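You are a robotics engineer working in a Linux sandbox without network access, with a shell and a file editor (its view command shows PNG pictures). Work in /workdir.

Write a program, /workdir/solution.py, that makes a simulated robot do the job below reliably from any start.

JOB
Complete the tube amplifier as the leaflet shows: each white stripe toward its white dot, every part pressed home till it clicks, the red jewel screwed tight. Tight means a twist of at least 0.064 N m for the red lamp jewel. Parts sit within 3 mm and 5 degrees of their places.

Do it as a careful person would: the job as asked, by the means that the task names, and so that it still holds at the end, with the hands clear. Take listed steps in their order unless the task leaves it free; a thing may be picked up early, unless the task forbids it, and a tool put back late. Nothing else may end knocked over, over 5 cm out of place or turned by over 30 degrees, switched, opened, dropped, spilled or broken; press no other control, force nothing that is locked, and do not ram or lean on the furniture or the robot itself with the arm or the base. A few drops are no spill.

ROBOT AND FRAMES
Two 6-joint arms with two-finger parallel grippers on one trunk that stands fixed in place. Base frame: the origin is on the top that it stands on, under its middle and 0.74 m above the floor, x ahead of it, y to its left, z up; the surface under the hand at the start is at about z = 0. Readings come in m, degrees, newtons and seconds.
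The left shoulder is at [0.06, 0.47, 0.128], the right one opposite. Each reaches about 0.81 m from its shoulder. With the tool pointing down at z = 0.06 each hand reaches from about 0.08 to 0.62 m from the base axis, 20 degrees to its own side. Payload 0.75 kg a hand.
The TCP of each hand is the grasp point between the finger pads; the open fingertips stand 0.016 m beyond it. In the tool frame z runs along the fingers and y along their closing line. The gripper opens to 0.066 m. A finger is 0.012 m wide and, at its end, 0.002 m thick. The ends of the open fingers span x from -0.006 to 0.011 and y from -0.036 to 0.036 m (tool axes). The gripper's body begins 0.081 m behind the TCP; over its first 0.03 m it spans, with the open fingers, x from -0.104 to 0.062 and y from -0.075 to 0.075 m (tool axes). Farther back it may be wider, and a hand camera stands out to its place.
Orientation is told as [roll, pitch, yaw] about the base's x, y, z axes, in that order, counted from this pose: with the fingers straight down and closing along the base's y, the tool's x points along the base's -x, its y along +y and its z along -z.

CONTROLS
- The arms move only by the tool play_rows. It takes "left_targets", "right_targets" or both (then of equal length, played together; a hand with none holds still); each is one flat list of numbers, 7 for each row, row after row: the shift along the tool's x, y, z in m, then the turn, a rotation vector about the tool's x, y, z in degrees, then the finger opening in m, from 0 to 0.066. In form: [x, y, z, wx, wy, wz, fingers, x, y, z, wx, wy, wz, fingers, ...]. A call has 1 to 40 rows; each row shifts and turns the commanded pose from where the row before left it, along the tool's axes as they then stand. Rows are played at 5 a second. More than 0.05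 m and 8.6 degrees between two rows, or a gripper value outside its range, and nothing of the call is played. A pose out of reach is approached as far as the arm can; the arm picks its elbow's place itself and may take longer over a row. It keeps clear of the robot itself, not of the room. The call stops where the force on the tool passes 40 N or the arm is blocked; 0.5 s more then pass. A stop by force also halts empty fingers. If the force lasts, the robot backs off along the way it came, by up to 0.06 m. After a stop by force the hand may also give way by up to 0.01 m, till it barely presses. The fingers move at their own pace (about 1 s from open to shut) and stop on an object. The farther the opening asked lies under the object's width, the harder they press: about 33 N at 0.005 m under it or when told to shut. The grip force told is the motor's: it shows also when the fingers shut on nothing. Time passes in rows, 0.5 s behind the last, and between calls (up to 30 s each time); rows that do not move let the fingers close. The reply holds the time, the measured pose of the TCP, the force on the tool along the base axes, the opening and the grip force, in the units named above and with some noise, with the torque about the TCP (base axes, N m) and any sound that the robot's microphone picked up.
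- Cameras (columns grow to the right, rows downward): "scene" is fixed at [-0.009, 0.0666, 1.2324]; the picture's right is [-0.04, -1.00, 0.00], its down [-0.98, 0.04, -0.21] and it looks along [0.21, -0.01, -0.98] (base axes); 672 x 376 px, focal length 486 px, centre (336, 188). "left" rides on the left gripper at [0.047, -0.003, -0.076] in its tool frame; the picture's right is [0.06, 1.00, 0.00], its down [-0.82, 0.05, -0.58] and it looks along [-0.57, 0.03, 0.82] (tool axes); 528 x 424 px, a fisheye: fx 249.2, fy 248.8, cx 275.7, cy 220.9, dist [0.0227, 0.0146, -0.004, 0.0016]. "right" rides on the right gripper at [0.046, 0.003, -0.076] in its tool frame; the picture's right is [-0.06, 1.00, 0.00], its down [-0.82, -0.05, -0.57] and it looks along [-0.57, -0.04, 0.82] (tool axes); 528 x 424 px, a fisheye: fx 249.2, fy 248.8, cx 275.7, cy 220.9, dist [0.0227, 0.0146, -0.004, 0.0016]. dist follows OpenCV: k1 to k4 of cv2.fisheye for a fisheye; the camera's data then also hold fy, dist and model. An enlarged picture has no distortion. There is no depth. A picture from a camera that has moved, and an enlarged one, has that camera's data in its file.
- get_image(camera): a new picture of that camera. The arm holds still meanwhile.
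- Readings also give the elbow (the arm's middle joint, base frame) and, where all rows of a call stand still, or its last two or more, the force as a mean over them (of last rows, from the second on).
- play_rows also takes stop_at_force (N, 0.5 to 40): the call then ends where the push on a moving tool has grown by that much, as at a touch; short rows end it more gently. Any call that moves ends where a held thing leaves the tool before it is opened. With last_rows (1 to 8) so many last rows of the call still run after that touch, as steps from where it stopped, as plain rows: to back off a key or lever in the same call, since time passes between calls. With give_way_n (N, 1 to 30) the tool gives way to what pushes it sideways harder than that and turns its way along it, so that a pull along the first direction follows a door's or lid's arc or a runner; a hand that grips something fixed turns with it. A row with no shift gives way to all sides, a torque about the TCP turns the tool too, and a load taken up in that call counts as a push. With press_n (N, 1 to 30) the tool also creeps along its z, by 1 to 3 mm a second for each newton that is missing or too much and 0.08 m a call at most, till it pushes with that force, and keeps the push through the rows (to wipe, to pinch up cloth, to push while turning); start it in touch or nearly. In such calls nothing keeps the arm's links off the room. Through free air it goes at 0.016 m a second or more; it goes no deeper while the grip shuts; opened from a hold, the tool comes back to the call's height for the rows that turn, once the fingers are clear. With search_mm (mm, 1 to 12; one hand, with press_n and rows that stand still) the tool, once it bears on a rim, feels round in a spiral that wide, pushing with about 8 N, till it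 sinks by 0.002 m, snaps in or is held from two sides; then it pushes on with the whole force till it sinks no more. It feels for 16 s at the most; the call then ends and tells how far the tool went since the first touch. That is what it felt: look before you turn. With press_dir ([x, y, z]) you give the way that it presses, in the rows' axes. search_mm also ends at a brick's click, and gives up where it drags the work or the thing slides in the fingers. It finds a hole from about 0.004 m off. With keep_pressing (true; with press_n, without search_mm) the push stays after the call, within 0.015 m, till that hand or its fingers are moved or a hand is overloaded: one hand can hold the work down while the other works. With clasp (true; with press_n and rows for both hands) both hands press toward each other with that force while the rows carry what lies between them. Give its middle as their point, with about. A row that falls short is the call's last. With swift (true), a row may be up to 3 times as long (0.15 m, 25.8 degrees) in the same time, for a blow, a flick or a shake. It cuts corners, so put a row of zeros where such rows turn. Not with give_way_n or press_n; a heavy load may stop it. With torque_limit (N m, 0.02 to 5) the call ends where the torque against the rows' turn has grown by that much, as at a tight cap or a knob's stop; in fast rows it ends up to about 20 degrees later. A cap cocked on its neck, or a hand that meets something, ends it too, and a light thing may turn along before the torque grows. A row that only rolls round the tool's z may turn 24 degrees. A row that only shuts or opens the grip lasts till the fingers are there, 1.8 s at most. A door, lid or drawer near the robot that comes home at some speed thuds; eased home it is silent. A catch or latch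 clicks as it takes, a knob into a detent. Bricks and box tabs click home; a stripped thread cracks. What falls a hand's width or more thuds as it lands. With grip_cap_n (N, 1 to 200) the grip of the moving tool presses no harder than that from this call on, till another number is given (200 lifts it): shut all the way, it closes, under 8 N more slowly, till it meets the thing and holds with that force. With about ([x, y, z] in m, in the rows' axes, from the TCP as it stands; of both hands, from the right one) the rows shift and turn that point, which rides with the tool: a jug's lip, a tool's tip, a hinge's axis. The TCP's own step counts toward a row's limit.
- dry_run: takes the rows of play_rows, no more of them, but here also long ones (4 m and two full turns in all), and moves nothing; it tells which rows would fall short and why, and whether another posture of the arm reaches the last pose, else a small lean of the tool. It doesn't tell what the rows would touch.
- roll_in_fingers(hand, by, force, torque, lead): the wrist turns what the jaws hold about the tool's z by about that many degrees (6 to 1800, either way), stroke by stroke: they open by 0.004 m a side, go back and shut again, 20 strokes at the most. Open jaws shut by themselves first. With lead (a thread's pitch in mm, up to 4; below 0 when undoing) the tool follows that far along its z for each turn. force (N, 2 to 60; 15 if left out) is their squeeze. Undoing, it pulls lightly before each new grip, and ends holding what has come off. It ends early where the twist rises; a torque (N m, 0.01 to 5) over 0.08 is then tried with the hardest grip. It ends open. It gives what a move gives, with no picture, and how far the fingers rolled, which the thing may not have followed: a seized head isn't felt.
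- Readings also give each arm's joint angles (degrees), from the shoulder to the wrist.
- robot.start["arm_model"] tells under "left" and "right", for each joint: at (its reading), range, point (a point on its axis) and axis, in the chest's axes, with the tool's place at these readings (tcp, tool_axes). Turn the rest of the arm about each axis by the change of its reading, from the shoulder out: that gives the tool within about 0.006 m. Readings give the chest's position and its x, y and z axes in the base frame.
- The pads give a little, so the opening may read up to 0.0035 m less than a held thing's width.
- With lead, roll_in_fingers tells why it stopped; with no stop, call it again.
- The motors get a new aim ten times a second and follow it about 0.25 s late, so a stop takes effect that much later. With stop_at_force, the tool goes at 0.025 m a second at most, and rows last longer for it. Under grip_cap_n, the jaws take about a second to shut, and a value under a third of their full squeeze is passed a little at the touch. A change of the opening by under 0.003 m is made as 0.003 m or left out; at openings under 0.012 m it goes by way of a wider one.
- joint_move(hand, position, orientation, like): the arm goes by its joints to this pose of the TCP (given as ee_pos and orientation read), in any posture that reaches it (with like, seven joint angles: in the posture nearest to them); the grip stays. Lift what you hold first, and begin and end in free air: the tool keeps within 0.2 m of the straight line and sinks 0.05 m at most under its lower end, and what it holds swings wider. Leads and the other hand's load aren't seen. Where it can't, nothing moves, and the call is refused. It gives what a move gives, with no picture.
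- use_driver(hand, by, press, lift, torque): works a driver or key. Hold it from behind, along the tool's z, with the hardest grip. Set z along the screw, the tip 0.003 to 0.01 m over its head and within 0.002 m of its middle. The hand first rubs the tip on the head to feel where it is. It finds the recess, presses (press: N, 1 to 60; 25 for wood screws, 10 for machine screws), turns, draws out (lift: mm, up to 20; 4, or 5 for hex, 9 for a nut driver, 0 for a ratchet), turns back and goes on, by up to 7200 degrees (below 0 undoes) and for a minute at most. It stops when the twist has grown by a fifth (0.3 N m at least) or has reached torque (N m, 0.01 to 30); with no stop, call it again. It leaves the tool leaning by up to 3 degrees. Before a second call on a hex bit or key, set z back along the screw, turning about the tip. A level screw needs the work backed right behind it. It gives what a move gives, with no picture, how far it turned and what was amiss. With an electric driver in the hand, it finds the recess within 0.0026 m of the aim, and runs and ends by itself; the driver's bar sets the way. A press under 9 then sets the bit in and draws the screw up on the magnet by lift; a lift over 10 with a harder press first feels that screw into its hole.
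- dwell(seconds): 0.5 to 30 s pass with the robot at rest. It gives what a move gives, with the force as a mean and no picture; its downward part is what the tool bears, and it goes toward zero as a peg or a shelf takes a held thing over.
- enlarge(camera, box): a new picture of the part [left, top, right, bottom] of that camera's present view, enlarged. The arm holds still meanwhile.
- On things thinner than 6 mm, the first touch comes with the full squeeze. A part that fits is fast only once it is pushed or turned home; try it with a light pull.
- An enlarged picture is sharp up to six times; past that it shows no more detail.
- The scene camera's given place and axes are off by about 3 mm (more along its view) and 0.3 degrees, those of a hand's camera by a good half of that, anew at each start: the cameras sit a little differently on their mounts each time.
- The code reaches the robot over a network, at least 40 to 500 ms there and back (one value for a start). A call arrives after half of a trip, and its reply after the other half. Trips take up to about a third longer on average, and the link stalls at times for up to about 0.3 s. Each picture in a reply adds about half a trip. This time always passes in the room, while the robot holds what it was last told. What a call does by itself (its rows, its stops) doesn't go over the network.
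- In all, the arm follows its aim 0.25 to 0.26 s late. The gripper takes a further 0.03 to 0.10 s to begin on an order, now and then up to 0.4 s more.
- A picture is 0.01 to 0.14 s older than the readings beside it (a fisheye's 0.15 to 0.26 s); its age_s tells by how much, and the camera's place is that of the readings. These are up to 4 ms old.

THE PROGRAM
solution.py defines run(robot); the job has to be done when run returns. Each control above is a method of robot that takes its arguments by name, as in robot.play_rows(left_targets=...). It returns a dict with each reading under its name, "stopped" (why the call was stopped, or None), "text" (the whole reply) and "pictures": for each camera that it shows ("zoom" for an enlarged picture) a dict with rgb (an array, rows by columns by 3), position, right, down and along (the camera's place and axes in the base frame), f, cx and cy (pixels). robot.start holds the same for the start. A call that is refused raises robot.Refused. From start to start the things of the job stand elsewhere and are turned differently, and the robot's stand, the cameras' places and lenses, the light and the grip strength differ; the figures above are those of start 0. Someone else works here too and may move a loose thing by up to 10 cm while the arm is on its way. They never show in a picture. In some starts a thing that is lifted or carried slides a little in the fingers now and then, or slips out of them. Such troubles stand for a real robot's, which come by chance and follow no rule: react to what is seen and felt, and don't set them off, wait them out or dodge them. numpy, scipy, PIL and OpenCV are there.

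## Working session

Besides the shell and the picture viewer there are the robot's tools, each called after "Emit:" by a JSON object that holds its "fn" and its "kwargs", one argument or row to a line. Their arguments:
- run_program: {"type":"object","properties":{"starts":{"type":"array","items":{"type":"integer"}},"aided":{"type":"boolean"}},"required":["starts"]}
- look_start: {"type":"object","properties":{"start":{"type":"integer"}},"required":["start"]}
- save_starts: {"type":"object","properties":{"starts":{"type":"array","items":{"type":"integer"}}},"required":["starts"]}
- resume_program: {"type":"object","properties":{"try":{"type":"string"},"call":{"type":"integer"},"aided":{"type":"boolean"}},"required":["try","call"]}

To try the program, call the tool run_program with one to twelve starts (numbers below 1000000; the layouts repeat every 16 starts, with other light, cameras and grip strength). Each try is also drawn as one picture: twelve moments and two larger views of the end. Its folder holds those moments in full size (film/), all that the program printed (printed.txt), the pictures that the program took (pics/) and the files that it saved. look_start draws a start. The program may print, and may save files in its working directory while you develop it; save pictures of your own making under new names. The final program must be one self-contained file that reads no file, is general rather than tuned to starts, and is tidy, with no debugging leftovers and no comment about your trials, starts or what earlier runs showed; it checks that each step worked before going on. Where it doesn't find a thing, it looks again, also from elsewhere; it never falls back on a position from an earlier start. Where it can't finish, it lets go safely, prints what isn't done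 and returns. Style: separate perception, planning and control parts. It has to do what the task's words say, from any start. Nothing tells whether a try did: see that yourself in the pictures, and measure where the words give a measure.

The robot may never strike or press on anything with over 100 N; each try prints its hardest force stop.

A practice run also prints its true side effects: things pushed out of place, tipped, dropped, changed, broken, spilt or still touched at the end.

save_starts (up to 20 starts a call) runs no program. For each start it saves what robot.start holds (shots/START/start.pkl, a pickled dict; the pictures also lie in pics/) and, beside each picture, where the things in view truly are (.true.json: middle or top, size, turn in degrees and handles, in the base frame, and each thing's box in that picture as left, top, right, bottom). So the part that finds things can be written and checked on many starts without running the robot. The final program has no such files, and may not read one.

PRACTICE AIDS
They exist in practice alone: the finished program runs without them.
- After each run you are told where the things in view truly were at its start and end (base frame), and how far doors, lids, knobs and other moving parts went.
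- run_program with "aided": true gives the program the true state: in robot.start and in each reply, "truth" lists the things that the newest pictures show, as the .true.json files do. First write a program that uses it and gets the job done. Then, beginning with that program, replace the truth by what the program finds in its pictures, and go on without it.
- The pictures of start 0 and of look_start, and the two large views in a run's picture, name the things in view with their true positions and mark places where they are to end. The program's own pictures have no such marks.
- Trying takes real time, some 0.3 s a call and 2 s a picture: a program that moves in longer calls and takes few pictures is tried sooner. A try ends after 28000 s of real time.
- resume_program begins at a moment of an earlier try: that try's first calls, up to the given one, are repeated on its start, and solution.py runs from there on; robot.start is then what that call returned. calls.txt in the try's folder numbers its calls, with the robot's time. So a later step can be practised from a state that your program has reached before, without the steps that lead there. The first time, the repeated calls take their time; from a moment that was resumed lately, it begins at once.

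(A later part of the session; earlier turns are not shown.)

```bash
cd /workdir; sed -n 1234,1490p runs/025_start130/log.txt | cut -c1-210 | sed 's/stops so far.*at 41 N//' | awk '/LINE_UP/{f=1} f||!/^    #/' | sed -n 1,150p
```

```text
FILL@1163 t1856 13 pointer knob 1 attempt 1
TAKE@1163 t1856 
  confirm@1168 pointer knob r=False score [0.09] moved [0.0 0.0 0.0] turn [0.0 0.0 0.0] at [-201.4 -170.9 0.0] axis [-0.0 0.0] roll -146.0 known 2 stripes ['-141:0.01'] cpu 0.2
!! take@1168 Lost: the pointer knob is not where it was seen
FILL@1168 t1869 13 pointer knob 1 attempt 2
SURVEY@1168 t1869 (array([[-0.3414, -0.3109],
       [-0.0614, -0.0309]]),)
LISTED cpu 26 views 22 knobp 0.68 [-186.2 -76.5 9.5]
TAKE@1217 t1938 
  confirm@1220 pointer knob r=True score [0.61] moved [0.0 0.5 -0.0] turn [0.0 0.0 -0.7] at [53.2 -307.7 9.0] axis [-0.0 -0.0] roll 11.7 known 2 stripes ['0:0.57'] cpu 0.2
CLOSE_ON@1220 t1970 right tilt 0 at [51.6 -305.1 28.0] q[ 31.  17. 107.  -3.  57. -91.]
LIFT@1225 t1976 
REGRASP_FOR@1228 t1980 
PUT_DOWN@1228 t1980 
TAKE@1232 t1989 
  confirm@1235 pointer knob r=True score [0.64] moved [-0.0 -0.2 0.0] turn [-0.3 -0.1 0.1] at [-186.0 9.6 -0.0] axis [-0.0 0.0] roll -0.8 known 2 stripes ['-0:0.69'] cpu 0.2
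CLOSE_ON@1235 t1992 right tilt 0 at [-187.0 12.5 19.0] q[ 80.  41.  68.  -3.  72. -30.]
LIFT@1240 t1999 
LINE_UP@1243 t2003 
    #1244 t2004.7 r play5 p[-66.2 -11.1 102.9] F[-3.0, -7.1, -0.7] T[-0.03, -0.04, -0.05] gap 24.8/33 
    #1245 t2005.7 r play1 p[-66.6 -8.2 101.4] F[1.1, 1.7, 1.1] T[-0.02, 0.03, 0.03] gap 24.8/33 
    #1246 t2006.7 r play1 p[-67.7 -10.8 99.4] F[4.3, 8.1, 1.1] T[-0.04, 0.05, 0.04] gap 24.8/33 
    #1247 t2008.5 l play1 p[-50.8 440.5 326.2] F[0.2, -0.2, -0.1] T[-0.05, 0.08, 0.0] gap 66.0/0 
    #1248 t2018.9 l play40 p[-234.2 57.9 140.4] F[-1.6, 0.3, 1.9] T[0.03, -0.02, 0.09] gap 66.0/0 
    #1249 t2020.2 r dwel p[-68.2 -11.5 100.9] F[2.3, 5.1, -0.4] T[-0.04, 0.05, 0.0] gap 24.8/33 
    #1251 t2021.9 l dwel p[-233.8 58.0 138.9] F[-0.3, -0.3, 1.3] T[-0.02, -0.04, 0.02] gap 66.0/0 
  measure_held@1252 pointer knob r=ok score [0.51 0.43] moved [-0.1 -0.2 0.4] turn [-0.0 0.0 0.1] grip [3.4 0.1 8.0] axis [-0.0 -0.0] known 2 stripes ['0:0.74', '-89:0.02'] cpu 0.3
FEEL_IN@1252 t2022 tilt 0.0 q[ 67.  40.  53.  -3.  88. -44.]
    #1253 t2023.8 r play1 p[-67.0 -9.0 101.2] F[-3.1, -6.8, -0.7] T[-0.05, 0.07, 0.0] gap 24.8/33 
    #1254 t2024.7 r play1 p[-66.8 -8.6 92.7] F[0.3, 2.4, 1.1] T[-0.08, 0.02, -0.05] gap 24.8/34 
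    #1255 t2025.7 r play1 p[-67.6 -10.6 98.8] F[-1.4, 0.1, -3.8] T[0.02, -0.03, 0.02] gap 24.8/33 
    #1256 t2026.7 r play1 p[-66.9 -8.7 94.3] F[1.5, 4.6, 1.3] T[-0.07, -0.01, 0.04] gap 24.8/32 
    #1257 t2027.8 r play1 p[-67.8 -10.5 98.2] F[2.3, 1.9, -0.7] T[-0.07, 0.01, 0.02] gap 24.8/33 
    #1258 t2028.8 r play1 p[-67.3 -9.2 93.3] F[1.8, 4.5, 1.5] T[-0.03, 0.05, -0.05] gap 24.8/33 
    #1259 t2029.7 r play1 p[-68.1 -11.2 97.3] F[-3.4, -5.0, -2.0] T[0.02, -0.03, -0.08] gap 24.8/33 
    #1260 t2030.7 r play1 p[-66.0 -9.4 94.6] F[-0.6, 1.9, 1.9] T[-0.01, 0.06, 0.02] gap 24.8/32 
    #1261 t2031.8 r play1 p[-68.2 -11.2 97.4] F[1.4, 2.2, -0.2] T[-0.06, 0.01, 0.0] gap 24.8/33 
    #1262 t2032.8 r play1 p[-67.0 -10.4 91.6] F[1.3, 2.2, 1.5] T[-0.05, 0.04, 0.02] gap 24.8/33 
  POISE tries 5 [0.2 -0.6 -1.7]
    #1263 t2034.6 r play5 p[-66.7 -9.6 80.0] F[-0.1, 0.7, 2.9] T[-0.08, 0.06, 0.01] gap 24.8/32 
    #1264 t2036.4 r play5 p[-67.2 -9.5 75.3] F[1.1, 1.2, 9.1] T[-0.14, 0.1, -0.03] gap 24.8/33 
    #1265 t2038.2 r play5 p[-67.4 -9.9 75.4] F[-0.8, -1.6, 3.8] T[0.02, 0.0, 0.03] gap 24.8/33 
  SINK from [0.2 -0.6 17.8] to [-0.2 0.1 1.6] tcp [-0.3 -0.1 1.6] calls 3 [-0.8, -1.6, 3.8] {}
PRESS@1265 t2038 
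    #1266 t2039.1 r play1 p[-67.2 -10.1 75.5] F[1.1, 1.3, 9.3] T[-0.14, 0.07, 0.0] gap 24.8/33 
  LEAN 4.0 [-0.1 -0.3 1.7] [0.5 -0.3 -0.1] [1.1, 1.3, 9.3] [-0.14, 0.07, 0.0] {}
    #1267 t2040.1 r play1 p[-67.1 -10.1 75.4] F[0.8, -0.8, 12.4] T[0.0, 0.05, -0.01] gap 24.8/33 
  LEAN 4.0 [-0.0 -0.3 1.6] [0.4 -0.5 -0.0] [0.8, -0.8, 12.4] [0.0, 0.05, -0.01] {}
    #1268 t2041.1 r play1 p[-67.2 -10.2 75.4] F[-1.1, -2.9, 16.1] T[0.01, 0.04, -0.01] gap 24.8/33 
  LEAN 4.0 [-0.1 -0.4 1.6] [0.4 -0.4 -0.0] [-1.1, -2.9, 16.1] [0.01, 0.04, -0.01] {}
    #1269 t2042.1 r play1 p[-67.2 -10.0 74.8] F[0.3, 1.8, 20.1] T[0.35, -0.32, -0.14] gap 24.8/33 heard: snap
  LEAN 4.0 [-0.1 -0.2 1.0] [0.4 -0.6 -0.1] [0.3, 1.8, 20.1] [0.35, -0.32, -0.14] {'snap': 1}
    #1270 t2043.1 r play1 p[-67.1 -10.2 74.5] F[1.2, 3.3, -3.0] T[0.06, -0.01, 0.01] gap 24.8/33 heard: pop
    #1271 t2044.2 r play1 p[-67.3 -10.3 74.4] F[2.6, 8.0, -0.2] T[-0.09, -0.02, 0.02] gap 35.8/0 heard: snap
    #1272 t2046.2 r play6 p[-68.4 -12.9 120.3] F[0.4, 0.1, -2.5] T[0.07, -0.03, -0.03] gap 35.8/0 
CHECK@1272 t2046 
    #1273 t2047.5 r dwel p[-68.5 -12.9 120.8] F[0.2, 0.7, -1.8] T[0.02, -0.03, -0.07] gap 35.8/0 
  measure_at_rest@1275 pointer knob r=0.722 score [0.67 0.57] moved [0.2 -0.2 -0.7] turn [-0.6 0.6 -0.1] at [-65.9 -13.4 56.6] axis [0.1 0.2] roll -0.2 known 2 stripes ['-0:0.80', '-1:0.91'] cpu 0.2
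!! insert@1275 Failed: the pointer knob came loose again
FILL@1275 t2048 13 pointer knob 1 attempt 3
FOLLOW_CHASSIS@1275 t2048 
    #1276 t2049.5 r join p[-68.1 -11.7 121.3] F[2.1, 6.2, 1.5] T[-0.05, 0.01, -0.02] gap 35.8/0 
    #1277 t2054.3 r play19 p[-48.1 -495.5 326.5] F[2.8, 0.5, 3.2] T[0.01, -0.03, 0.1] gap 35.8/0 
    #1278 t2062.4 l play35 p[-94.2 83.0 194.1] F[-2.0, 3.1, -1.6] T[0.08, -0.02, -0.02] gap 66.0/0 
    #1279 t2063.7 l dwel p[-93.8 82.8 194.4] F[-1.6, 3.8, -2.1] T[0.07, -0.02, -0.06] gap 66.0/0 
    #1281 t2066.4 l play7 p[-54.7 134.9 185.4] F[2.7, -2.9, 1.2] T[0.07, 0.02, 0.05] gap 66.0/0 
    #1282 t2067.7 l dwel p[-55.0 135.3 184.9] F[1.3, -2.8, 0.4] T[0.0, -0.04, 0.03] gap 66.0/0 
    #1284 t2070.8 l play9 p[13.6 112.6 180.8] F[-3.8, 3.4, -1.6] T[0.08, 0.01, -0.01] gap 66.0/0 
    #1285 t2072.1 l dwel p[14.3 111.9 181.0] F[-3.4, 2.6, -1.6] T[0.01, -0.02, 0.02] gap 66.0/0 
    #1287 t2077.4 l play20 p[-110.3 118.1 189.2] F[1.4, -3.5, 2.0] T[0.05, 0.01, -0.05] gap 66.0/0 
    #1288 t2078.7 l dwel p[-110.3 118.1 189.0] F[1.5, -2.6, 1.5] T[0.03, 0.04, -0.07] gap 66.0/0 
  SLIDE [-0.0 0.2 0.0] [0.0 0.0 -0.0]
  SLIDE [-0.0 0.2 0.0] [0.0 0.0 -0.0]
PRESS_ON_TOP@1289 t2079 
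    #1290 t2080.9 l play1 p[-110.2 118.5 189.0] F[0.6, -3.3, 0.3] T[0.08, 0.03, -0.02] gap 14.5/0 
    #1291 t2083.7 l play9 p[-65.8 -9.0 111.3] F[-3.0, 5.6, -2.2] T[-0.05, -0.05, -0.04] gap 14.5/0 
    #1292 t2084.7 l play1 p[-65.0 -10.5 104.7] F[1.1, -1.2, 1.3] T[0.07, 0.03, -0.02] gap 14.5/0 
    #1293 t2085.7 l play1 p[-65.2 -10.3 98.0] F[0.4, -0.5, 1.5] T[0.02, 0.08, -0.05] gap 14.5/0 
  POISE tries 1 [0.3 -0.2 0.5]
    #1294 t2087.5 l play5 p[-64.9 -10.1 91.8] F[1.9, -0.8, 11.0] T[0.09, 0.15, -0.06] gap 14.9/1 
    #1295 t2089.3 l play5 p[-65.1 -10.1 91.8] F[-0.6, 2.5, 4.7] T[-0.04, 0.06, 0.01] gap 14.4/0 
  SINK from [0.3 -0.2 6.7] to [0.4 -0.1 0.6] tcp [0.4 -0.1 0.5] calls 2 [-0.6, 2.5, 4.7] {}
PRESS@1295 t2089 
    #1296 t2090.2 l play1 p[-64.9 -10.1 91.8] F[0.7, -1.1, 13.0] T[0.05, 0.19, 0.0] gap 14.7/0 
  LEAN 4.0 [0.6 -0.1 0.5] [-0.2 -0.2 0.2] [0.7, -1.1, 13.0] [0.05, 0.19, 0.0] {}
    #1297 t2091.2 l play1 p[-65.0 -10.1 91.9] F[-0.7, 0.9, 12.8] T[-0.12, 0.07, -0.02] gap 14.5/0 
  LEAN 4.0 [0.5 -0.1 0.6] [-0.3 -0.1 0.2] [-0.7, 0.9, 12.8] [-0.12, 0.07, -0.02] {}
    #1298 t2092.2 l play1 p[-64.9 -10.0 91.9] F[1.4, -1.6, 19.6] T[-0.01, 0.27, -0.01] gap 14.5/0 
  LEAN 4.0 [0.6 0.0 0.6] [-0.3 -0.1 0.2] [1.4, -1.6, 19.6] [-0.01, 0.27, -0.01] {}
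    #1299 t2093.2 l play1 p[-64.9 -10.0 92.0] F[-1.5, 2.8, 20.4] T[-0.11, 0.14, 0.01] gap 14.4/0 
  LEAN 4.0 [0.6 0.0 0.7] [-0.3 -0.1 0.2] [-1.5, 2.8, 20.4] [-0.11, 0.14, 0.01] {}
    #1300 t2094.2 l play1 p[-64.8 -9.9 92.0] F[0.2, 2.3, 26.3] T[-0.05, 0.27, -0.03] gap 14.5/0 
  LEAN 4.0 [0.7 0.1 0.7] [-0.3 -0.0 0.2] [0.2, 2.3, 26.3] [-0.05, 0.27, -0.03] {}
    #1301 t2095.2 l play1 p[-64.7 -9.9 92.0] F[0.6, -0.1, 31.6] T[-0.18, 0.31, 0.01] gap 14.5/0 
  LEAN 4.0 [0.8 0.1 0.7] [-0.3 -0.1 0.2] [0.6, -0.1, 31.6] [-0.18, 0.31, 0.01] {}
    #1302 t2096.2 l play1 p[-64.7 -9.9 92.0] F[-0.2, 2.4, 33.7] T[-0.19, 0.28, -0.03] gap 14.5/0 
  LEAN 3.5 [0.8 0.1 0.7] [-0.3 -0.1 0.2] [-0.2, 2.4, 33.7] [-0.19, 0.28, -0.03] {}
    #1303 t2097.2 l play1 p[-64.7 -9.9 92.1] F[-1.4, 3.3, 34.4] T[-0.24, 0.31, -0.02] gap 14.5/0 
  LEAN 2.0 [0.8 0.1 0.8] [-0.3 -0.1 0.2] [-1.4, 3.3, 34.4] [-0.24, 0.31, -0.02] {}
    #1304 t2098.5 l play1 p[-65.0 -10.3 91.8] F[0.4, -1.7, 1.6] T[0.07, 0.05, 0.0] gap 14.5/0  
  LEAN 2.0 [0.5 -0.3 0.5] [-0.3 -0.0 0.2] [0.4, -1.7, 1.6] [0.07, 0.05, 0.0] {}
    #1305 t2099.9 l play3 p[-65.7 -8.7 117.8] F[-0.4, 0.0, -2.7] T[-0.07, -0.02, 0.08] gap 14.5/0 
UNSEAT@1305 t2100 
!! press_on_top@1305 Failed: the pointer knob did not click home
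FILL@1305 t2100 13 pointer knob 1 attempt 4
TAKE@1305 t2100 
    #1306 t2101.4 l play1 p[-64.9 -9.3 120.4] F[0.6, -2.0, -1.5] T[-0.08, 0.01, 0.04] gap 41.5/0 
    #1307 t2102.4 l join p[-64.7 -9.0 120.6] F[-1.5, 2.4, -0.5] T[-0.01, -0.01, -0.02] gap 41.5/0 
    #1308 t2108.2 l play25 p[-65.9 -15.3 135.4] F[-0.6, -0.1, 1.5] T[-0.07, -0.03, 0.06] gap 41.5/0 
    #1309 t2109.5 l dwel p[-66.3 -15.3 134.9] F[0.4, -0.3, 1.4] T[-0.02, -0.01, 0.06] gap 41.5/0 
  confirm@1310 pointer knob r=True score [0.66] moved [0.5 -0.2 0.4] turn [0.2 -0.1 -0.3] at [-65.4 -13.5 57.0] axis [0.0 0.0] roll -0.5 known 2 stripes ['-0:1.03'] cpu 0.5
CLOSE_ON@1310 t2110 left tilt 0 at [-66.4 -16.3 76.0] q[ 65.  35.  68.  -3.  80. -50.]
    #1311 t2111.7 l play2 p[-67.2 -17.3 110.4] F[-0.9, -0.2, 0.8] T[0.02, -0.01, 0.08] gap 41.5/0 
    #1312 t2113.2 l play4 p[-66.7 -16.7 79.6] F[0.0, -1.0, 1.6] T[0.08, 0.0, 0.0] gap 41.5/0 
    #1313 t2114.2 l play1 p[-65.6 -16.8 76.8] F[-0.3, -0.6, 3.2] T[-0.09, -0.11, 0.02] gap 41.5/0 
    #1314 t2115.6 l play1 p[-67.5 -16.3 76.9] F[-1.0, 1.4, 5.5] T[0.0, 0.0, 0.02] gap 24.8/33 
LIFT@1314 t2116 
    #1315 t2116.7 l play1 p[-67.6 -15.7 84.5] F[1.1, -1.7, -2.4] T[-0.03, 0.02, -0.05] gap 24.8/33 heard: pop | 
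    #1316 t2118.1 l play3 p[-67.9 -15.1 101.2] F[0.5, 0.4, -3.7] T[-0.03, 0.02, -0.06] gap 24.8/33 
    #1317 t2119.4 l play3 p[-67.1 -15.2 132.9] F[0.0, -0.1, -3.1] T[-0.06, -0.01, 0.02] gap 24.8/33 
FILL@1317 t2119 13 pointer knob 1 attempt 5
PUT_DOWN@1317 t2119 
    #1318 t2122.1 l play9 p[-215.6 3.8 49.9] F[0.9, -4.9, -1.1] T[0.03, 0.0, -0.04] gap 24.8/33 
    #1319 t2124.1 l play6 p[-215.6 5.7 20.4] F[0.6, -0.3, 8.2] T[0.17, 0.14, -0.04] gap 24.8/33 
    #1320 t2125.2 l play1 p[-215.8 6.5 18.3] F[0.3, 1.0, 1.1] T[0.05, 0.01, -0.04] gap 39.8/0 
    #1321 t2127.7 l play8 p[-216.4 7.6 77.7] F[0.4, 0.2, -2.1] T[-0.05, -0.01, 0.0] gap 39.8/0 
TAKE@1321 t2128 
    #1322 t2129.3 l play1 p[-216.7 6.0 78.7] F[1.0, -4.0, -1.3] T[0.05, 0.03, -0.04] gap 42.8/0 
    #1323 t2130.6 l dwel p[-216.8 6.1 78.8] F[1.5, -3.2, -1.1] T[0.06, 0.05, -0.03] gap 42.8/0 
  confirm@1324 pointer knob r=True score [0.64] moved [0.5 -0.0 -0.4] turn [0.5 1.0 -0.3] at [-217.1 8.2 -0.0] axis [-0.0 -0.0] roll 58.9 known 2 stripes ['-0:1.09'] cpu 0.3
CLOSE_ON@1324 t2131 left tilt 0 at [-215.2 5.9 19.0] q[81. 27. 94. -3. 62. 26.]
    #1325 t2132.8 l play3 p[-215.9 5.1 53.9] F[0.3, -1.0, 1.3] T[0.05, -0.03, 0.06] gap 42.8/0 
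    #1326 t2134.3 l play4 p[-214.4 6.3 22.0] F[0.4, -0.3, 2.1] T[0.05, 0.06, -0.02] gap 42.8/0 
    #1327 t2135.3 l play1 p[-215.5 6.0 18.6] F[-1.1, 3.6, 0.6] T[0.06, -0.03, -0.06] gap 42.8/0 
    #1328 t2136.7 l play1 p[-215.7 4.9 18.4] F[0.1, 3.0, -0.4] T[0.07, -0.02, 0.0] gap 24.8/33 
LIFT@1328 t2137 
    #1329 t2137.7 l play1 p[-215.7 6.0 26.1] F[0.0, 1.0, -2.6] T[-0.07, 0.01, -0.01] gap 24.8/33 
    #1330 t2138.9 l play2 p[-215.8 6.3 37.9] F[1.3, 0.6, -3.2] T[-0.08, -0.04, -0.06] gap 24.8/33 
    #1331 t2140.4 l play4 p[-215.2 7.8 78.6] F[-1.3, 0.0, -3.8] T[-0.04, 0.02, -0.01] gap 24.8/33 
REGRASP_FOR@1331 t2140 
LINE_UP@1331 t2140 
    #1332 t2143.1 l play9 p[-66.2 -14.3 102.5] F[-3.6, 5.8, -0.7] T[-0.02, -0.04, 0.06] gap 24.8/33 
    #1333 t2144.1 l play1 p[-65.0 -16.8 102.5] F[-2.5, 5.0, -0.6] T[0.03, 0.05, 0.04] gap 24.8/33 
    #1334 t2145.1 l play1 p[-67.3 -15.0 102.4] F[1.2, -1.1, 1.4] T[-0.01, -0.04, 0.04] gap 24.8/33 
    #1335 t2146.7 r play1 p[-51.2 -496.0 324.9] F[-0.4, 0.3, -1.9] T[0.02, -0.07, -0.02] gap 65.8/0 
    #1336 t2156.4 r play38 p[-228.9 -103.6 151.9] F[-0.6, 0.0, 1.4] T[0.06, 0.02, -0.1] gap 65.8/0 
    #1337 t2157.7 l dwel p[-68.6 -15.0 101.6] F[0.6, -0.7, -0.6] T[-0.01, -0.02, 0.03] gap 24.8/33 
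    #1339 t2159.4 r dwel p[-228.7 -103.3 151.6] F[-0.3, 0.5, 1.6] T[0.02, -0.01, -0.08] gap 65.8/0 
  measure_held@1340 pointer knob r=ok score [0.57 0.46] moved [0.2 -0.0 -0.0] turn [-0.0 0.1 -1.4] grip [3.6 0.4 8.9] axis [0.0 0.1] known 2 stripes ['0:0.87', '0:0.00'] cpu 0.3
FEEL_IN@1340 t2159 tilt 0.1 q[ 65.  34.  65.  -3.  84. -49.]
```

```bash
cd /workdir; for d in runs/024_start11[289] runs/025_*; do echo -n "$d  "; grep -oE "heard: [^|]*" $d/log.txt | sed 's/stops so far.*//; s/ *$//' | sort | uniq -c | tr '\n' ';'; echo; done; cat runs/0[12]*/log.txt | grep -oE "heard: [^|]*" | sed 's/stops so far.*//; s/ *$//' | sort | uniq -c
```

```text
runs/024_start112       16 heard: snap;
runs/024_start118       16 heard: snap;
runs/024_start119       16 heard: snap;
runs/025_start129       16 heard: snap;
runs/025_start130        2 heard: pop;     18 heard: snap;
runs/025_start131       16 heard: snap;
runs/025_start132       16 heard: snap;
runs/025_start136       16 heard: snap;
runs/025_start138       16 heard: snap;
runs/025_start140       16 heard: snap;
     13 heard: pop
    253 heard: snap
```

```bash
cd /workdir; n=$(grep -n "16 red jewel attempt 1" runs/025_start136/log.txt | cut -d: -f1); sed -n "$n,+60p" runs/025_start136/log.txt | cut -c1-230
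```

```text
FILL@1305 t1774 16 red jewel attempt 1
TAKE@1305 t1774 
    #1306 t1775.7 r play1 p[-62.7 -104.5 130.7] F[0.5, -0.3, -2.6] T[0.05, -0.03, 0.01] gap 35.8/0 
    #1307 t1776.5 r join p[-62.4 -104.1 130.9] F[0.2, 0.9, -0.7] T[0.03, 0.0, 0.04] gap 35.8/0 
    #1308 t1781.2 r play19 p[-102.3 -475.9 80.9] F[4.1, -1.3, 0.7] T[0.05, 0.04, 0.0] gap 35.8/0 
    #1309 t1782.3 r dwel p[-102.6 -475.8 80.6] F[2.4, -1.0, 0.4] T[0.03, 0.07, 0.0] gap 35.8/0 
  confirm@1310 red jewel r=True score [0.51] moved [-0.3 -0.3 0.0] turn [0.0 0.0 0.0] at [-104.5 -473.1 0.0] axis [-0.0 0.0] roll 179.7 known 0 stripes [] cpu 0.2
CLOSE_ON@1310 t1782 right tilt 0 at [-103.4 -475.9 19.0] q[-23. -13. 149.   1.  44.  47.]
    #1311 t1783.8 r play3 p[-104.4 -476.0 52.8] F[0.7, 1.0, 1.7] T[0.02, 0.02, -0.01] gap 35.8/0 
    #1312 t1784.6 r play1 p[-103.2 -475.4 54.7] F[0.4, -0.1, -1.7] T[-0.01, 0.07, -0.03] gap 35.8/0 
    #1313 t1786.2 r play5 p[-104.8 -476.2 20.8] F[0.0, -0.5, 1.4] T[0.06, 0.05, 0.02] gap 35.8/0 
    #1314 t1787.0 r play1 p[-104.4 -474.9 17.0] F[0.4, 0.5, 2.3] T[-0.01, 0.05, -0.02] gap 35.8/0 
    #1315 t1788.2 r play1 p[-104.0 -474.5 16.5] F[3.2, -1.1, 2.1] T[0.04, 0.02, 0.0] gap 19.8/33 
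LIFT@1315 t1788 
    #1316 t1789.0 r play1 p[-105.6 -474.0 25.5] F[-0.5, 0.4, -3.4] T[-0.06, -0.05, 0.0] gap 19.8/32 
    #1317 t1790.0 r play2 p[-104.4 -474.2 36.9] F[-0.7, 0.2, -1.8] T[-0.05, -0.03, -0.01] gap 19.8/33 
    #1318 t1791.4 r play4 p[-104.4 -475.5 79.4] F[0.6, 1.0, -2.3] T[-0.02, -0.04, -0.06] gap 19.8/33 
REGRASP_FOR@1318 t1791 
PUT_DOWN@1318 t1791 
    #1319 t1800.1 l play40 p[-30.3 536.9 312.1] F[0.1, -0.1, -2.1] T[-0.04, -0.05, -0.01] gap 65.9/0 
    #1320 t1801.1 l play2 p[-46.0 541.3 322.8] F[0.0, 0.0, -2.7] T[0.06, -0.06, -0.06] gap 65.9/0 
    #1321 t1805.8 r play19 p[-211.3 57.5 46.4] F[-1.0, -5.1, 0.1] T[-0.04, 0.04, 0.02] gap 19.8/33 
    #1322 t1807.6 r play6 p[-210.1 58.9 16.1] F[-0.9, -1.4, 8.0] T[-0.15, 0.02, -0.01] gap 19.8/33 
    #1323 t1809.4 r play1 p[-209.4 60.3 16.5] F[0.0, 0.6, 0.1] T[0.04, -0.01, -0.01] gap 33.8/0 
    #1324 t1811.6 r play8 p[-209.2 59.0 74.6] F[0.3, 0.0, -2.7] T[0.02, 0.01, 0.01] gap 33.8/0 
TAKE@1324 t1812 
    #1325 t1813.0 r play1 p[-208.6 57.4 78.1] F[0.7, 1.1, -2.7] T[0.06, 0.02, -0.03] gap 36.8/0 
    #1326 t1814.1 r dwel p[-208.6 57.5 78.4] F[0.5, 0.6, -2.4] T[0.05, 0.03, -0.03] gap 36.8/0 
  confirm@1327 red jewel r=True score [0.58] moved [0.0 0.4 0.3] turn [-0.1 0.1 0.0] at [-211.1 60.4 -0.0] axis [0.0 -0.0] roll -156.9 known 0 stripes [] cpu 0.2
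CLOSE_ON@1327 t1814 right tilt 0 at [-209.1 58.3 19.0] q[ 80.  29.  89.   1.  62. 127.]
    #1328 t1815.7 r play3 p[-208.7 58.8 53.5] F[0.5, 1.4, 1.7] T[-0.04, -0.05, 0.0] gap 36.8/0 
    #1329 t1817.1 r play4 p[-208.8 59.5 21.1] F[0.4, 0.1, 2.2] T[-0.03, -0.03, -0.01] gap 36.8/0 
    #1330 t1817.9 r play1 p[-208.4 59.3 19.7] F[0.8, 2.3, 1.0] T[-0.06, 0.07, -0.01] gap 36.8/0 
    #1331 t1819.1 r play1 p[-209.2 59.4 18.2] F[0.6, 4.0, 1.5] T[0.0, 0.06, -0.04] gap 19.8/33 
LIFT@1331 t1819 
    #1332 t1819.9 r play1 p[-209.0 58.7 25.3] F[-0.3, -0.3, -1.8] T[0.05, -0.01, 0.02] gap 19.8/33 
    #1333 t1820.9 r play2 p[-209.0 59.1 36.3] F[1.0, 0.2, -1.8] T[0.05, -0.04, 0.08] gap 19.8/33 
    #1334 t1822.2 r play4 p[-209.1 57.5 76.8] F[-0.3, -0.4, -2.4] T[0.08, 0.0, 0.0] gap 19.8/33 
LINE_UP@1334 t1822 
    #1335 t1824.7 r play9 p[-70.1 -155.7 100.8] F[2.1, 1.8, 0.4] T[-0.03, -0.01, -0.03] gap 19.8/32 
    #1336 t1825.5 r play1 p[-70.4 -159.5 98.2] F[-0.4, 0.2, 0.8] T[0.05, -0.02, -0.04] gap 19.8/33 
    #1337 t1826.3 r play1 p[-70.8 -158.0 100.3] F[0.1, -0.3, -1.4] T[-0.06, -0.02, 0.02] gap 19.8/33 
    #1338 t1838.7 l play40 p[-566.1 92.9 640.6] F[2.9, 2.8, -4.4] T[-0.01, -0.03, -0.02] gap 65.9/0 left hand out of reach, approached as far as the arm can: row 31 (row 31: the arm would meet the robot's body; short by 0.017 m an
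    #1339 t1839.5 l play9 p[-565.9 92.9 640.7] F[1.5, 2.3, -2.7] T[0.03, -0.06, 0.02] gap 65.9/0 left hand out of reach, approached as far as the arm can: row 1 (row 1: the arm would meet the robot's body; short by 0.034 m and 7.0
    #1340 t1839.5 l join p[-565.9 92.9 640.7] F[1.5, 2.3, -2.7] T[0.03, -0.06, 0.02] gap 65.9/0 left hand out of reach, approached as far as the arm can: row 1 (row 1: the arm would meet the robot's body; short by 0.034 m and 7.0 
    #1341 t1840.5 l play1 p[-565.8 92.8 640.8] F[2.4, 1.7, -3.3] T[0.01, -0.06, 0.0] gap 65.9/0 left hand out of reach, approached as far as the arm can: row 1 (row 1: the arm would meet the robot's body; short by 0.01 m and 2.0 d
    #1342 t1840.5 l join p[-565.8 92.8 640.8] F[2.4, 1.7, -3.3] T[0.01, -0.06, 0.0] gap 65.9/0 left hand out of reach, approached as far as the arm can: row 1 (row 1: the arm would meet the robot's body; short by 0.01 m and 2.0 de
    #1343 t1841.4 l play1 p[-565.8 92.8 640.9] F[1.7, 2.7, -2.4] T[0.01, -0.05, 0.0] gap 65.9/0 
!! line_up@1343 Failed: the left arm does not get to its place
FILL@1343 t1841 16 red jewel attempt 2
REGRASP_FOR@1343 t1841 
LINE_UP@1343 t1841 
    #1344 t1842.2 r play1 p[-69.2 -157.9 98.8] F[0.5, 0.1, 1.5] T[0.07, -0.04, -0.03] gap 19.8/33 
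    #1345 t1842.2 l join p[-565.8 92.8 641.1] F[1.6, 1.3, -1.9] T[0.03, -0.06, 0.01] gap 65.9/0 
    #1346 t1847.8 l play40 p[-565.1 92.2 641.5] F[1.1, 1.5, -1.9] T[0.01, -0.02, 0.0] gap 65.9/0 left hand out of reach, approached as far as the arm can: row 1 (row 1: the arm would meet the robot's body; short by 0.027 m and 5.0
    #1347 t1849.0 l play37 p[-584.0 71.3 665.7] F[4.4, 3.4, -6.7] T[0.11, 0.03, -0.03] gap 65.9/0 left hand out of reach, approached as far as the arm can: row 3 (row 3: the arm would meet the robot's body; short by 0.014 m and 6.
    #1348 t1849.0 l join p[-584.0 71.3 665.7] F[4.4, 3.4, -6.7] T[0.11, 0.03, -0.03] gap 65.9/0 left hand out of reach, approached as far as the arm can: row 3 (row 3: the arm would meet the robot's body; short by 0.014 m and 6.0 
    #1349 t1854.6 l play40 p[-815.9 410.0 217.8] F[0.1, 0.3, 1.5] T[-0.03, -0.01, 0.04] gap 65.9/0 left hand out of reach, approached as far as the arm can: row 16 (row 16: joint 1 at its end (1 is at the shoulder); short by 0.008
    #1350 t1857.2 l play9 p[-700.5 324.9 32.6] F[-1.2, 0.0, 2.0] T[-0.01, 0.0, 0.0] gap 65.9/0 
    #1351 t1858.0 l join p[-699.0 319.6 32.4] F[3.8, 1.6, 2.2] T[0.09, -0.01, -0.02] gap 65.9/0 
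    #1352 t1867.5 l play40 p[-193.0 133.6 555.1] F[-1.1, 3.5, -3.2] T[-0.04, 0.05, 0.02] gap 65.9/0 
```

```bash
cd /workdir; n=$(grep -n "16 red jewel attempt 1" runs/025_start136/log.txt | cut -d: -f1); sed -n "$((n+60)),+25p" runs/025_start136/log.txt | cut -c1-230; ls runs/025_start136/st | tail -4; cat dev/h5.py; cat src/s3_kinematics.py src/s3b_body.py
```

```text
    #1352 t1867.5 l play40 p[-193.0 133.6 555.1] F[-1.1, 3.5, -3.2] T[-0.04, 0.05, 0.02] gap 65.9/0 
    #1353 t1872.0 l play20 p[-157.1 -7.4 138.7] F[0.4, -0.3, 1.1] T[-0.02, 0.04, -0.03] gap 65.9/0 
    #1354 t1873.1 r dwel p[-70.4 -160.0 95.9] F[-0.7, 0.1, 0.2] T[0.02, -0.03, -0.05] gap 19.8/33 
    #1356 t1874.3 l dwel p[-156.8 -6.6 137.3] F[0.0, -0.8, 1.2] T[-0.02, 0.01, 0.07] gap 65.9/0 
  measure_held@1357 red jewel r=ok score [0.43 0.46] moved [-0.0 -0.0 0.3] turn [-0.1 -0.2 0.0] grip [2.0 0.1 7.2] axis [0.5 0.0] known 0 stripes [] cpu 0.2
FEEL_IN@1357 t1874 tilt 0.5 q[ 48.  -1. 117.   1.  65.  65.]
    #1358 t1875.4 r play1 p[-70.8 -156.3 99.1] F[-0.3, 0.6, -2.0] T[-0.05, 0.0, -0.03] gap 19.8/33 
    #1359 t1876.2 r play1 p[-69.2 -157.4 90.9] F[0.6, -0.3, 1.2] T[-0.01, 0.01, 0.05] gap 19.8/33 
    #1360 t1877.0 r play1 p[-70.8 -159.1 99.0] F[0.2, -0.8, -1.8] T[0.03, -0.02, 0.07] gap 19.8/33 
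    #1361 t1877.8 r play1 p[-69.7 -157.9 91.2] F[1.1, -0.3, 1.6] T[0.0, 0.02, 0.01] gap 19.8/33 
  POISE tries 2 [0.3 -0.3 -0.1]
    #1362 t1879.4 r play5 p[-70.3 -158.1 81.4] F[0.4, 0.8, 1.6] T[-0.01, 0.04, -0.02] gap 19.8/33 
    #1363 t1881.0 r play5 p[-69.6 -157.7 77.9] F[-2.2, -2.4, 12.8] T[-0.06, 0.16, 0.02] gap 19.8/33 
    #1364 t1882.5 r play5 p[-69.6 -157.7 78.0] F[0.5, -0.6, 2.0] T[0.01, 0.07, -0.03] gap 19.8/33 
  SINK from [0.3 -0.3 16.4] to [0.5 -0.1 3.1] tcp [0.4 0.0 3.1] calls 3 [0.5, -0.6, 2.0] {}
PRESS@1364 t1882 
    #1365 t1883.5 r play1 p[-70.6 -157.1 77.7] F[-0.4, 0.3, 1.3] T[0.02, -0.05, -0.04] gap 29.8/0 
    #1366 t1885.3 r play6 p[-71.3 -157.8 129.5] F[-0.6, 0.8, -1.4] T[0.04, -0.04, -0.03] gap 29.8/0 
CHECK@1366 t1885 
    #1367 t1886.4 r dwel p[-71.0 -157.7 130.3] F[-0.7, 0.7, -2.7] T[0.02, -0.04, -0.01] gap 29.8/0 
  measure_at_rest@1369 red jewel r=0.649 score [0.61 0.48] moved [-0.1 0.1 -0.2] turn [-0.5 0.0 -0.0] at [-71.7 -157.1 59.9] axis [-0.2 0.8] roll 0.4 known 0 stripes [] cpu 0.1
SCREW_TIGHT@1369 t1886 
    #1370 t1887.8 r join p[-70.5 -157.2 130.6] F[0.7, 0.6, -0.2] T[-0.04, 0.02, 0.01] gap 29.8/0 
    #1371 t1890.3 r play9 p[-72.5 -158.5 109.9] F[2.7, 2.0, 1.3] T[-0.07, 0.06, -0.05] gap 29.8/0 
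    #1372 t1891.1 r play1 p[-72.7 -158.1 109.9] F[2.7, 2.1, 0.7] T[-0.09, 0.04, -0.05] gap 29.8/0 
STROKE@1372 t1891 right n9 tilt 8
762.pkl
824.pkl
885.pkl
946.pkl
_run=run
CFG=eval(open('/workdir/dev/cfg.txt').read())
class Enough(BaseException): pass
def run(robot):
    robot=instrument(robot); c=CFG.get(start_no(),{})
    pr=Assembler.prepare; fails=[0]
    def prepare(self,seat,attempt):
        fails[0]+=attempt>1
        if fails[0]>c.get('fails',CFG.get('fails',8)) or attempt>c.get('att',CFG.get('att',5)): log('ENOUGH'); raise Enough()
        return pr(self,seat,attempt)
    Assembler.prepare=prepare
    try:
        if 'state' in c or 'seats' in c:
            cell=load_state(robot,'/workdir/runs/'+c['state']) if 'state' in c else cached_cell(robot)
            A=Assembler(cell,Observer(cell)); A.done={SEATS[i] for i in DONE}
            if 'seats' in c: A.done|={s for i,s in enumerate(SEATS) if i not in c['seats']}
            try: A.assemble()
            except Failed as e: print(e)
            A.clear_hands()
        else: _run(robot)
    except Enough: pass
    log('END t',now(),'calls',NCALL[0],'cpu',time.process_time(),'rss',__import__('resource').getrusage(0).ru_maxrss//1024)
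# ======================================================================================
# The arms: kinematics and calibration
# ======================================================================================

SIDES = {"left": -1.0, "right": 1.0}
UPPER_ARM = np.array([0.06, 0.0, 0.3])
FOREARM, HAND_LENGTH = 0.3, 0.2
JOINT_LOW = np.array([-120.0, -100, 22, -170, 12, -173])
JOINT_HIGH = np.array([150.0, 69, 176, 170, 124, 173])
PARKED = np.array([0.0, -19, 91, 0, 109, 0])
WIDE_OPEN = 0.066


class Kinematics:
    """One arm's nominal kinematics in the robot's base frame, and its errors.

    The errors are fitted to camera poses that were measured against the chassis. They are:
    six joint offsets, three joint compliances, the shift and the lean of the arm's foot in
    the chassis frame, and the shift and the turn of the camera on its mount.
    """

    SPREAD = np.r_[20.0, [2.5] * 5, 0.05, 0.15, 0.3, 0.3, 0.3, 0.003, [rad(0.4)] * 2,
                   [0.002] * 3, [rad(0.2)] * 3]

    def __init__(self, name, shoulder, mount, chassis_guess):
        self.side, self.shoulder, self.mount = SIDES[name], np.asarray(shoulder, float), mount
        self.prior = np.zeros(len(self.SPREAD))
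        self.prior[9:11] = -np.asarray(chassis_guess)
        self.sightings, self.slide = [], np.eye(4)
        self._set_errors(self.prior.copy())

    def _set_errors(self, errors):
        self.errors = errors
        lean = rot([errors[12], errors[13], 0])
        self.foot = self.slide @ frame(lean, self.shoulder - lean @ self.shoulder + errors[9:12])
        self.mount_error = frame(rot(errors[17:20]), errors[14:17])
        self.true_shoulder = transform(self.foot, self.shoulder)

    def allow_for(self, slide):
        """Take the chassis frame to have changed by this pose."""
        self.slide = slide @ self.slide
        self._set_errors(self.errors)

    def chain(self, joints):
        """The elbow's and the wrist's place and the tool's pose, by the nominal model."""
        q, s = np.moveaxis(rad(joints), -1, 0), self.side
        turn = rot_z(s * q[0]) @ rot_y(q[1])
        elbow = self.shoulder + turn @ UPPER_ARM
        turn = turn @ rot_y(q[2])
        wrist = elbow + FOREARM * turn[..., 2]
        turn = turn @ rot_z(s * q[3]) @ rot_y(q[4]) @ rot_z(s * q[5])
        return elbow, wrist, frame(turn, wrist + HAND_LENGTH * turn[..., 2])

    def forward(self, joints):
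        return self.chain(joints)[2]

    def backward(self, pose):
        """Joint angles for a nominal tool pose, elbow up. Out of reach, the arm is stretched."""
        x, y, z = np.moveaxis(place(pose) - HAND_LENGTH * pointing(pose) - self.shoulder, -1, 0)
        heading, out = np.arctan2(y, x), np.hypot(x, y)
        upper, crank = length(UPPER_ARM), np.arctan2(UPPER_ARM[0], UPPER_ARM[2])
        cosine = np.clip((out ** 2 + z ** 2 - upper ** 2 - FOREARM ** 2) / (2 * upper * FOREARM), -1, 1)
        bend = np.arccos(cosine)
        rise = np.arctan2(out, z) - np.arctan2(FOREARM * np.sin(bend), upper + FOREARM * cosine)
        rest = np.swapaxes(rot_z(heading) @ rot_y(rise + bend), -1, -2) @ axes(pose)
        return np.degrees(np.stack([self.side * heading, rise - crank, bend + crank,
                                    self.side * np.arctan2(rest[..., 1, 2], rest[..., 0, 2]),
                                    np.arccos(np.clip(rest[..., 2, 2], -1, 1)),
                                    self.side * np.arctan2(rest[..., 2, 1], -rest[..., 2, 0])], -1))

    @staticmethod
    def gravity_torques(joints):
        """What the arm's own weight puts on each joint, in N m."""
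        _, lift, elbow, roll, pitch, _ = np.moveaxis(rad(joints), -1, 0)
        fore, hand = lift + elbow, 0.71
        on_pitch = hand * (np.sin(fore) * np.cos(roll) * np.cos(pitch) + np.cos(fore) * np.sin(pitch))
        on_roll = -hand * np.sin(fore) * np.sin(roll) * np.sin(pitch)
        on_elbow = 5.6 * np.sin(fore) + hand * (np.sin(fore) * np.cos(pitch)
                                                + np.cos(fore) * np.cos(roll) * np.sin(pitch))
        on_lift = on_elbow + 29.4 * (UPPER_ARM[0] * np.cos(lift) + UPPER_ARM[2] * np.sin(lift))
        return np.stack([0 * lift, on_lift, on_elbow, on_roll, on_pitch, 0 * lift], -1)

    def joint_errors(self, joints):
        give = np.zeros(6)
        give[[1, 2, 4]] = self.errors[6:9]
        return self.errors[:6] + give * self.gravity_torques(joints)

    def true_chain(self, joints):
        """Like chain, but where the links truly are in the chassis frame."""
        elbow, wrist, tool = self.chain(joints + self.joint_errors(joints))
        return transform(self.foot, elbow), transform(self.foot, wrist), self.foot @ tool

    def true_pose(self, joints):
        return self.true_chain(joints)[2]

    def correction(self, joints):
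        """What turns a pose that was read at these joint angles into the true one."""
        return self.true_pose(joints) @ inverse(self.forward(joints))

    def joints_for(self, pose):
        """The joint readings at which the tool truly has this pose."""
        true = self.backward(inverse(self.foot) @ pose)
        return true - self.joint_errors(true - self.errors[:6])

    def room(self, joints):
        """How many degrees the nearest joint is from a limit or a singular posture."""
        worst = np.inf
        for angles in (joints, joints + self.errors[:6]):
            worst = np.minimum(worst, np.minimum(angles - JOINT_LOW, JOINT_HIGH - angles).min(-1))
        return worst

    def camera_pose(self, joints, read_pose):
        return self.correction(joints) @ read_pose @ self.mount_error

    def camera_in_tool(self):
        return self.mount @ self.mount_error

    def learn(self, joints, read_pose, seen_pose, weights):
        """Add one measured camera pose and fit the errors anew. Returns its misfit."""
        self.sightings.append((joints, read_pose, seen_pose, weights))

        def misfits(errors):
            self._set_errors(errors)
            gaps = []
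            for q, read, seen, weight in self.sightings:
                gap = self.camera_pose(q, read) @ inverse(seen)
                gaps.append(weight @ np.r_[rot_vector(gap[:3, :3]), transform(gap, DECK_MIDDLE) - DECK_MIDDLE])
            return np.concatenate(gaps + [(errors - self.prior) / self.SPREAD])

        fit = least_squares(misfits, self.errors, x_scale=self.SPREAD, max_nfev=12, ftol=1e-4)
        return np.linalg.norm(misfits(fit.x)[:-len(self.SPREAD)][-6:])


# ======================================================================================
# The arms: their shape
# ======================================================================================

PAD = np.array([0.003, 0.0, 0.0])
FINGER_TIP, UPPER_ARM_RADIUS, FOREARM_RADIUS = 0.016, 0.06, 0.04
# Cuts through a finger: z in the tool frame, least and greatest x, thickness.
FINGER_CUTS = np.array([[16, -3, 9, 2], [-20, -12, 14, 14], [-60, -27, 27, 26], [-81, -30, 30, 28]]) * MM
# Boxes of the hand in the tool frame: rail, camera, motor and wrist.
HAND_BOXES = np.array([[(-36, 36), (-75, 75), (-125, -81)], [(30, 63), (-16, 16), (-105, -70)],
                       [(-125, -35), (-28, 28), (-160, -82)], [(-40, 40), (-40, 40), (-240, -125)]]) * MM


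@cache
def hand_solids(opening):
    """The two fingers and the boxes of the hand, in the tool frame."""
    fingers = [Solid([(x, side * (opening / 2 + out), z) for z, low, high, thickness in FINGER_CUTS
                      for x in (low, high) for out in (0, thickness)]) for side in (1, -1)]
    return fingers + [Solid.box(*box) for box in HAND_BOXES]


def box_balls(box, radius):
    """Balls along the edges and over the faces of a box, as rows of centre and radius."""
    lines = [np.linspace(low + radius, high - radius, int((high - low) / (2.2 * radius)) + 1) for low, high in box]
    centres = grid(*lines)
    outer = np.any((centres == centres.min(0)) | (centres == centres.max(0)), 1)
    return np.c_[centres[outer], np.full(outer.sum(), 1.2 * radius)]


@cache
def hand_balls(opening):
    """Balls that fill the hand, in the tool frame."""
    balls = [box_balls(box, radius) for box, radius in zip(HAND_BOXES, (0.011, 0.011, 0.014, 0.02))]
    for z in np.array([15, 10, 4, -3, -11, -20, -30, -42, -56, -70]) * MM:
        low, high, thickness = (np.interp(-z, -FINGER_CUTS[:, 0], FINGER_CUTS[:, k]) for k in (1, 2, 3))
        radius = thickness / 2
        balls += [[(x, side * (opening / 2 + radius), z, radius) for side in (1, -1)
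                   for x in np.linspace(low + radius, high - radius, 3)]]
    return np.concatenate(balls)


def part_balls(kind, pose):
    """Balls that fill a part at the given pose."""
    heights = np.linspace(0.4 * kind.radius, kind.height - 0.4 * kind.radius, int(kind.height / 0.012) + 1)
    return np.c_[transform(pose, heights[:, None] * UP), np.full(len(heights), kind.radius)]


def rod(start, end, radius):
    body = Solid.turned_on_lathe([(-radius / 2, radius), (length(end - start) + radius / 2, radius)], sides=8)
    return body.moved(frame(axes_from(end - start, X_AXIS), start))


def arm_solids(kin, joints, opening):
    elbow, wrist, tool = kin.true_chain(joints)
    return ([solid.moved(tool) for solid in hand_solids(opening)]
            + [rod(kin.true_shoulder, elbow, UPPER_ARM_RADIUS), rod(elbow, wrist, FOREARM_RADIUS)])


def stand_solids(kins):
    """The arms' feet, with the room that the robot keeps round them, and the post between them."""
    profile = [(0, 0.113), (0.055, 0.122), (0.09, 0.12), (0.13, 0.104), (0.17, 0.08)]
    feet = [Solid.turned_on_lathe(profile, kin.true_shoulder[:2], sides=20) for kin in kins]
    middle = np.mean([kin.true_shoulder[:2] for kin in kins], 0) - [kins[0].shoulder[0], 0]
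    return feet + [Solid.turned_on_lathe(profile, middle, sides=12)
                   for profile in ([(0, 0.06), (0.13, 0.05)], [(0, 0.04), (1.0, 0.04)])]


def gap_to_solids(centres, radii, solids, enough=0.03):
    """For each stack of balls: its least distance from the solids, counted up to `enough`."""
    points, radii = centres.reshape(-1, 3), np.broadcast_to(radii, centres.shape[:-1]).ravel()
    order = np.argsort(points[:, 2] - radii)
    points, radii, gaps = points[order], radii[order], np.full(len(points), enough)
    low, high = points.T - (radii + enough), points.T + (radii + enough)
    lowest, highest = low.min(1), high.max(1)
    for solid in solids:
        if np.all(solid.low < highest) and np.all(solid.high > lowest):
            count = np.searchsorted(low[2], solid.high[2])
            near = np.flatnonzero((high[1, :count] > solid.low[1]) & (low[1, :count] < solid.high[1])
                                  & (high[0, :count] > solid.low[0]) & (low[0, :count] < solid.high[0])
                                  & (high[2, :count] > solid.low[2]))
            gaps[near] = np.minimum(gaps[near], solid.distance(points[near]) - radii[near])
    gaps[order] = gaps.copy()
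    return gaps.reshape(centres.shape[:-1]).min(-1)


def gap_to_link(centres, radii, start, end, radius):
    along, offsets = (end - start)[:, None], centres - start[:, None]
    nearest = np.clip(dot(offsets, along) / dot(along, along), 0, 1)[..., None] * along
    return (length(offsets - nearest) - radii - radius).min(-1)


def arm_gaps(kin, joints, balls, solids):
    """For each row of joint angles: how near the arm, with these balls as its hand, comes to the
    solids or to itself."""
    elbow, wrist, tool = kin.true_chain(joints)
    shoulder = np.broadcast_to(kin.true_shoulder, elbow.shape)
    hand, outer = transform(tool, balls[:, :3]), (balls[:, 3] > 0.008) & (balls[:, 3] < 0.02)
    links = [shoulder + (elbow - shoulder) * share for share in (0.7, 1.0)]
    links += [elbow + (wrist - elbow) * share for share in (0.2, 0.4, 0.6, 0.8)]
    radii = np.r_[balls[:, 3], [UPPER_ARM_RADIUS] * 2, [FOREARM_RADIUS] * 4]
    return np.min([gap_to_solids(np.concatenate([hand, np.stack(links, 1)], 1), radii, solids),
                   gap_to_link(hand[:, outer], balls[outer, 3], elbow, links[-1], FOREARM_RADIUS - 0.022),
                   gap_to_link(hand[:, outer], balls[outer, 3], shoulder, elbow, UPPER_ARM_RADIUS - 0.022)], 0)
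```

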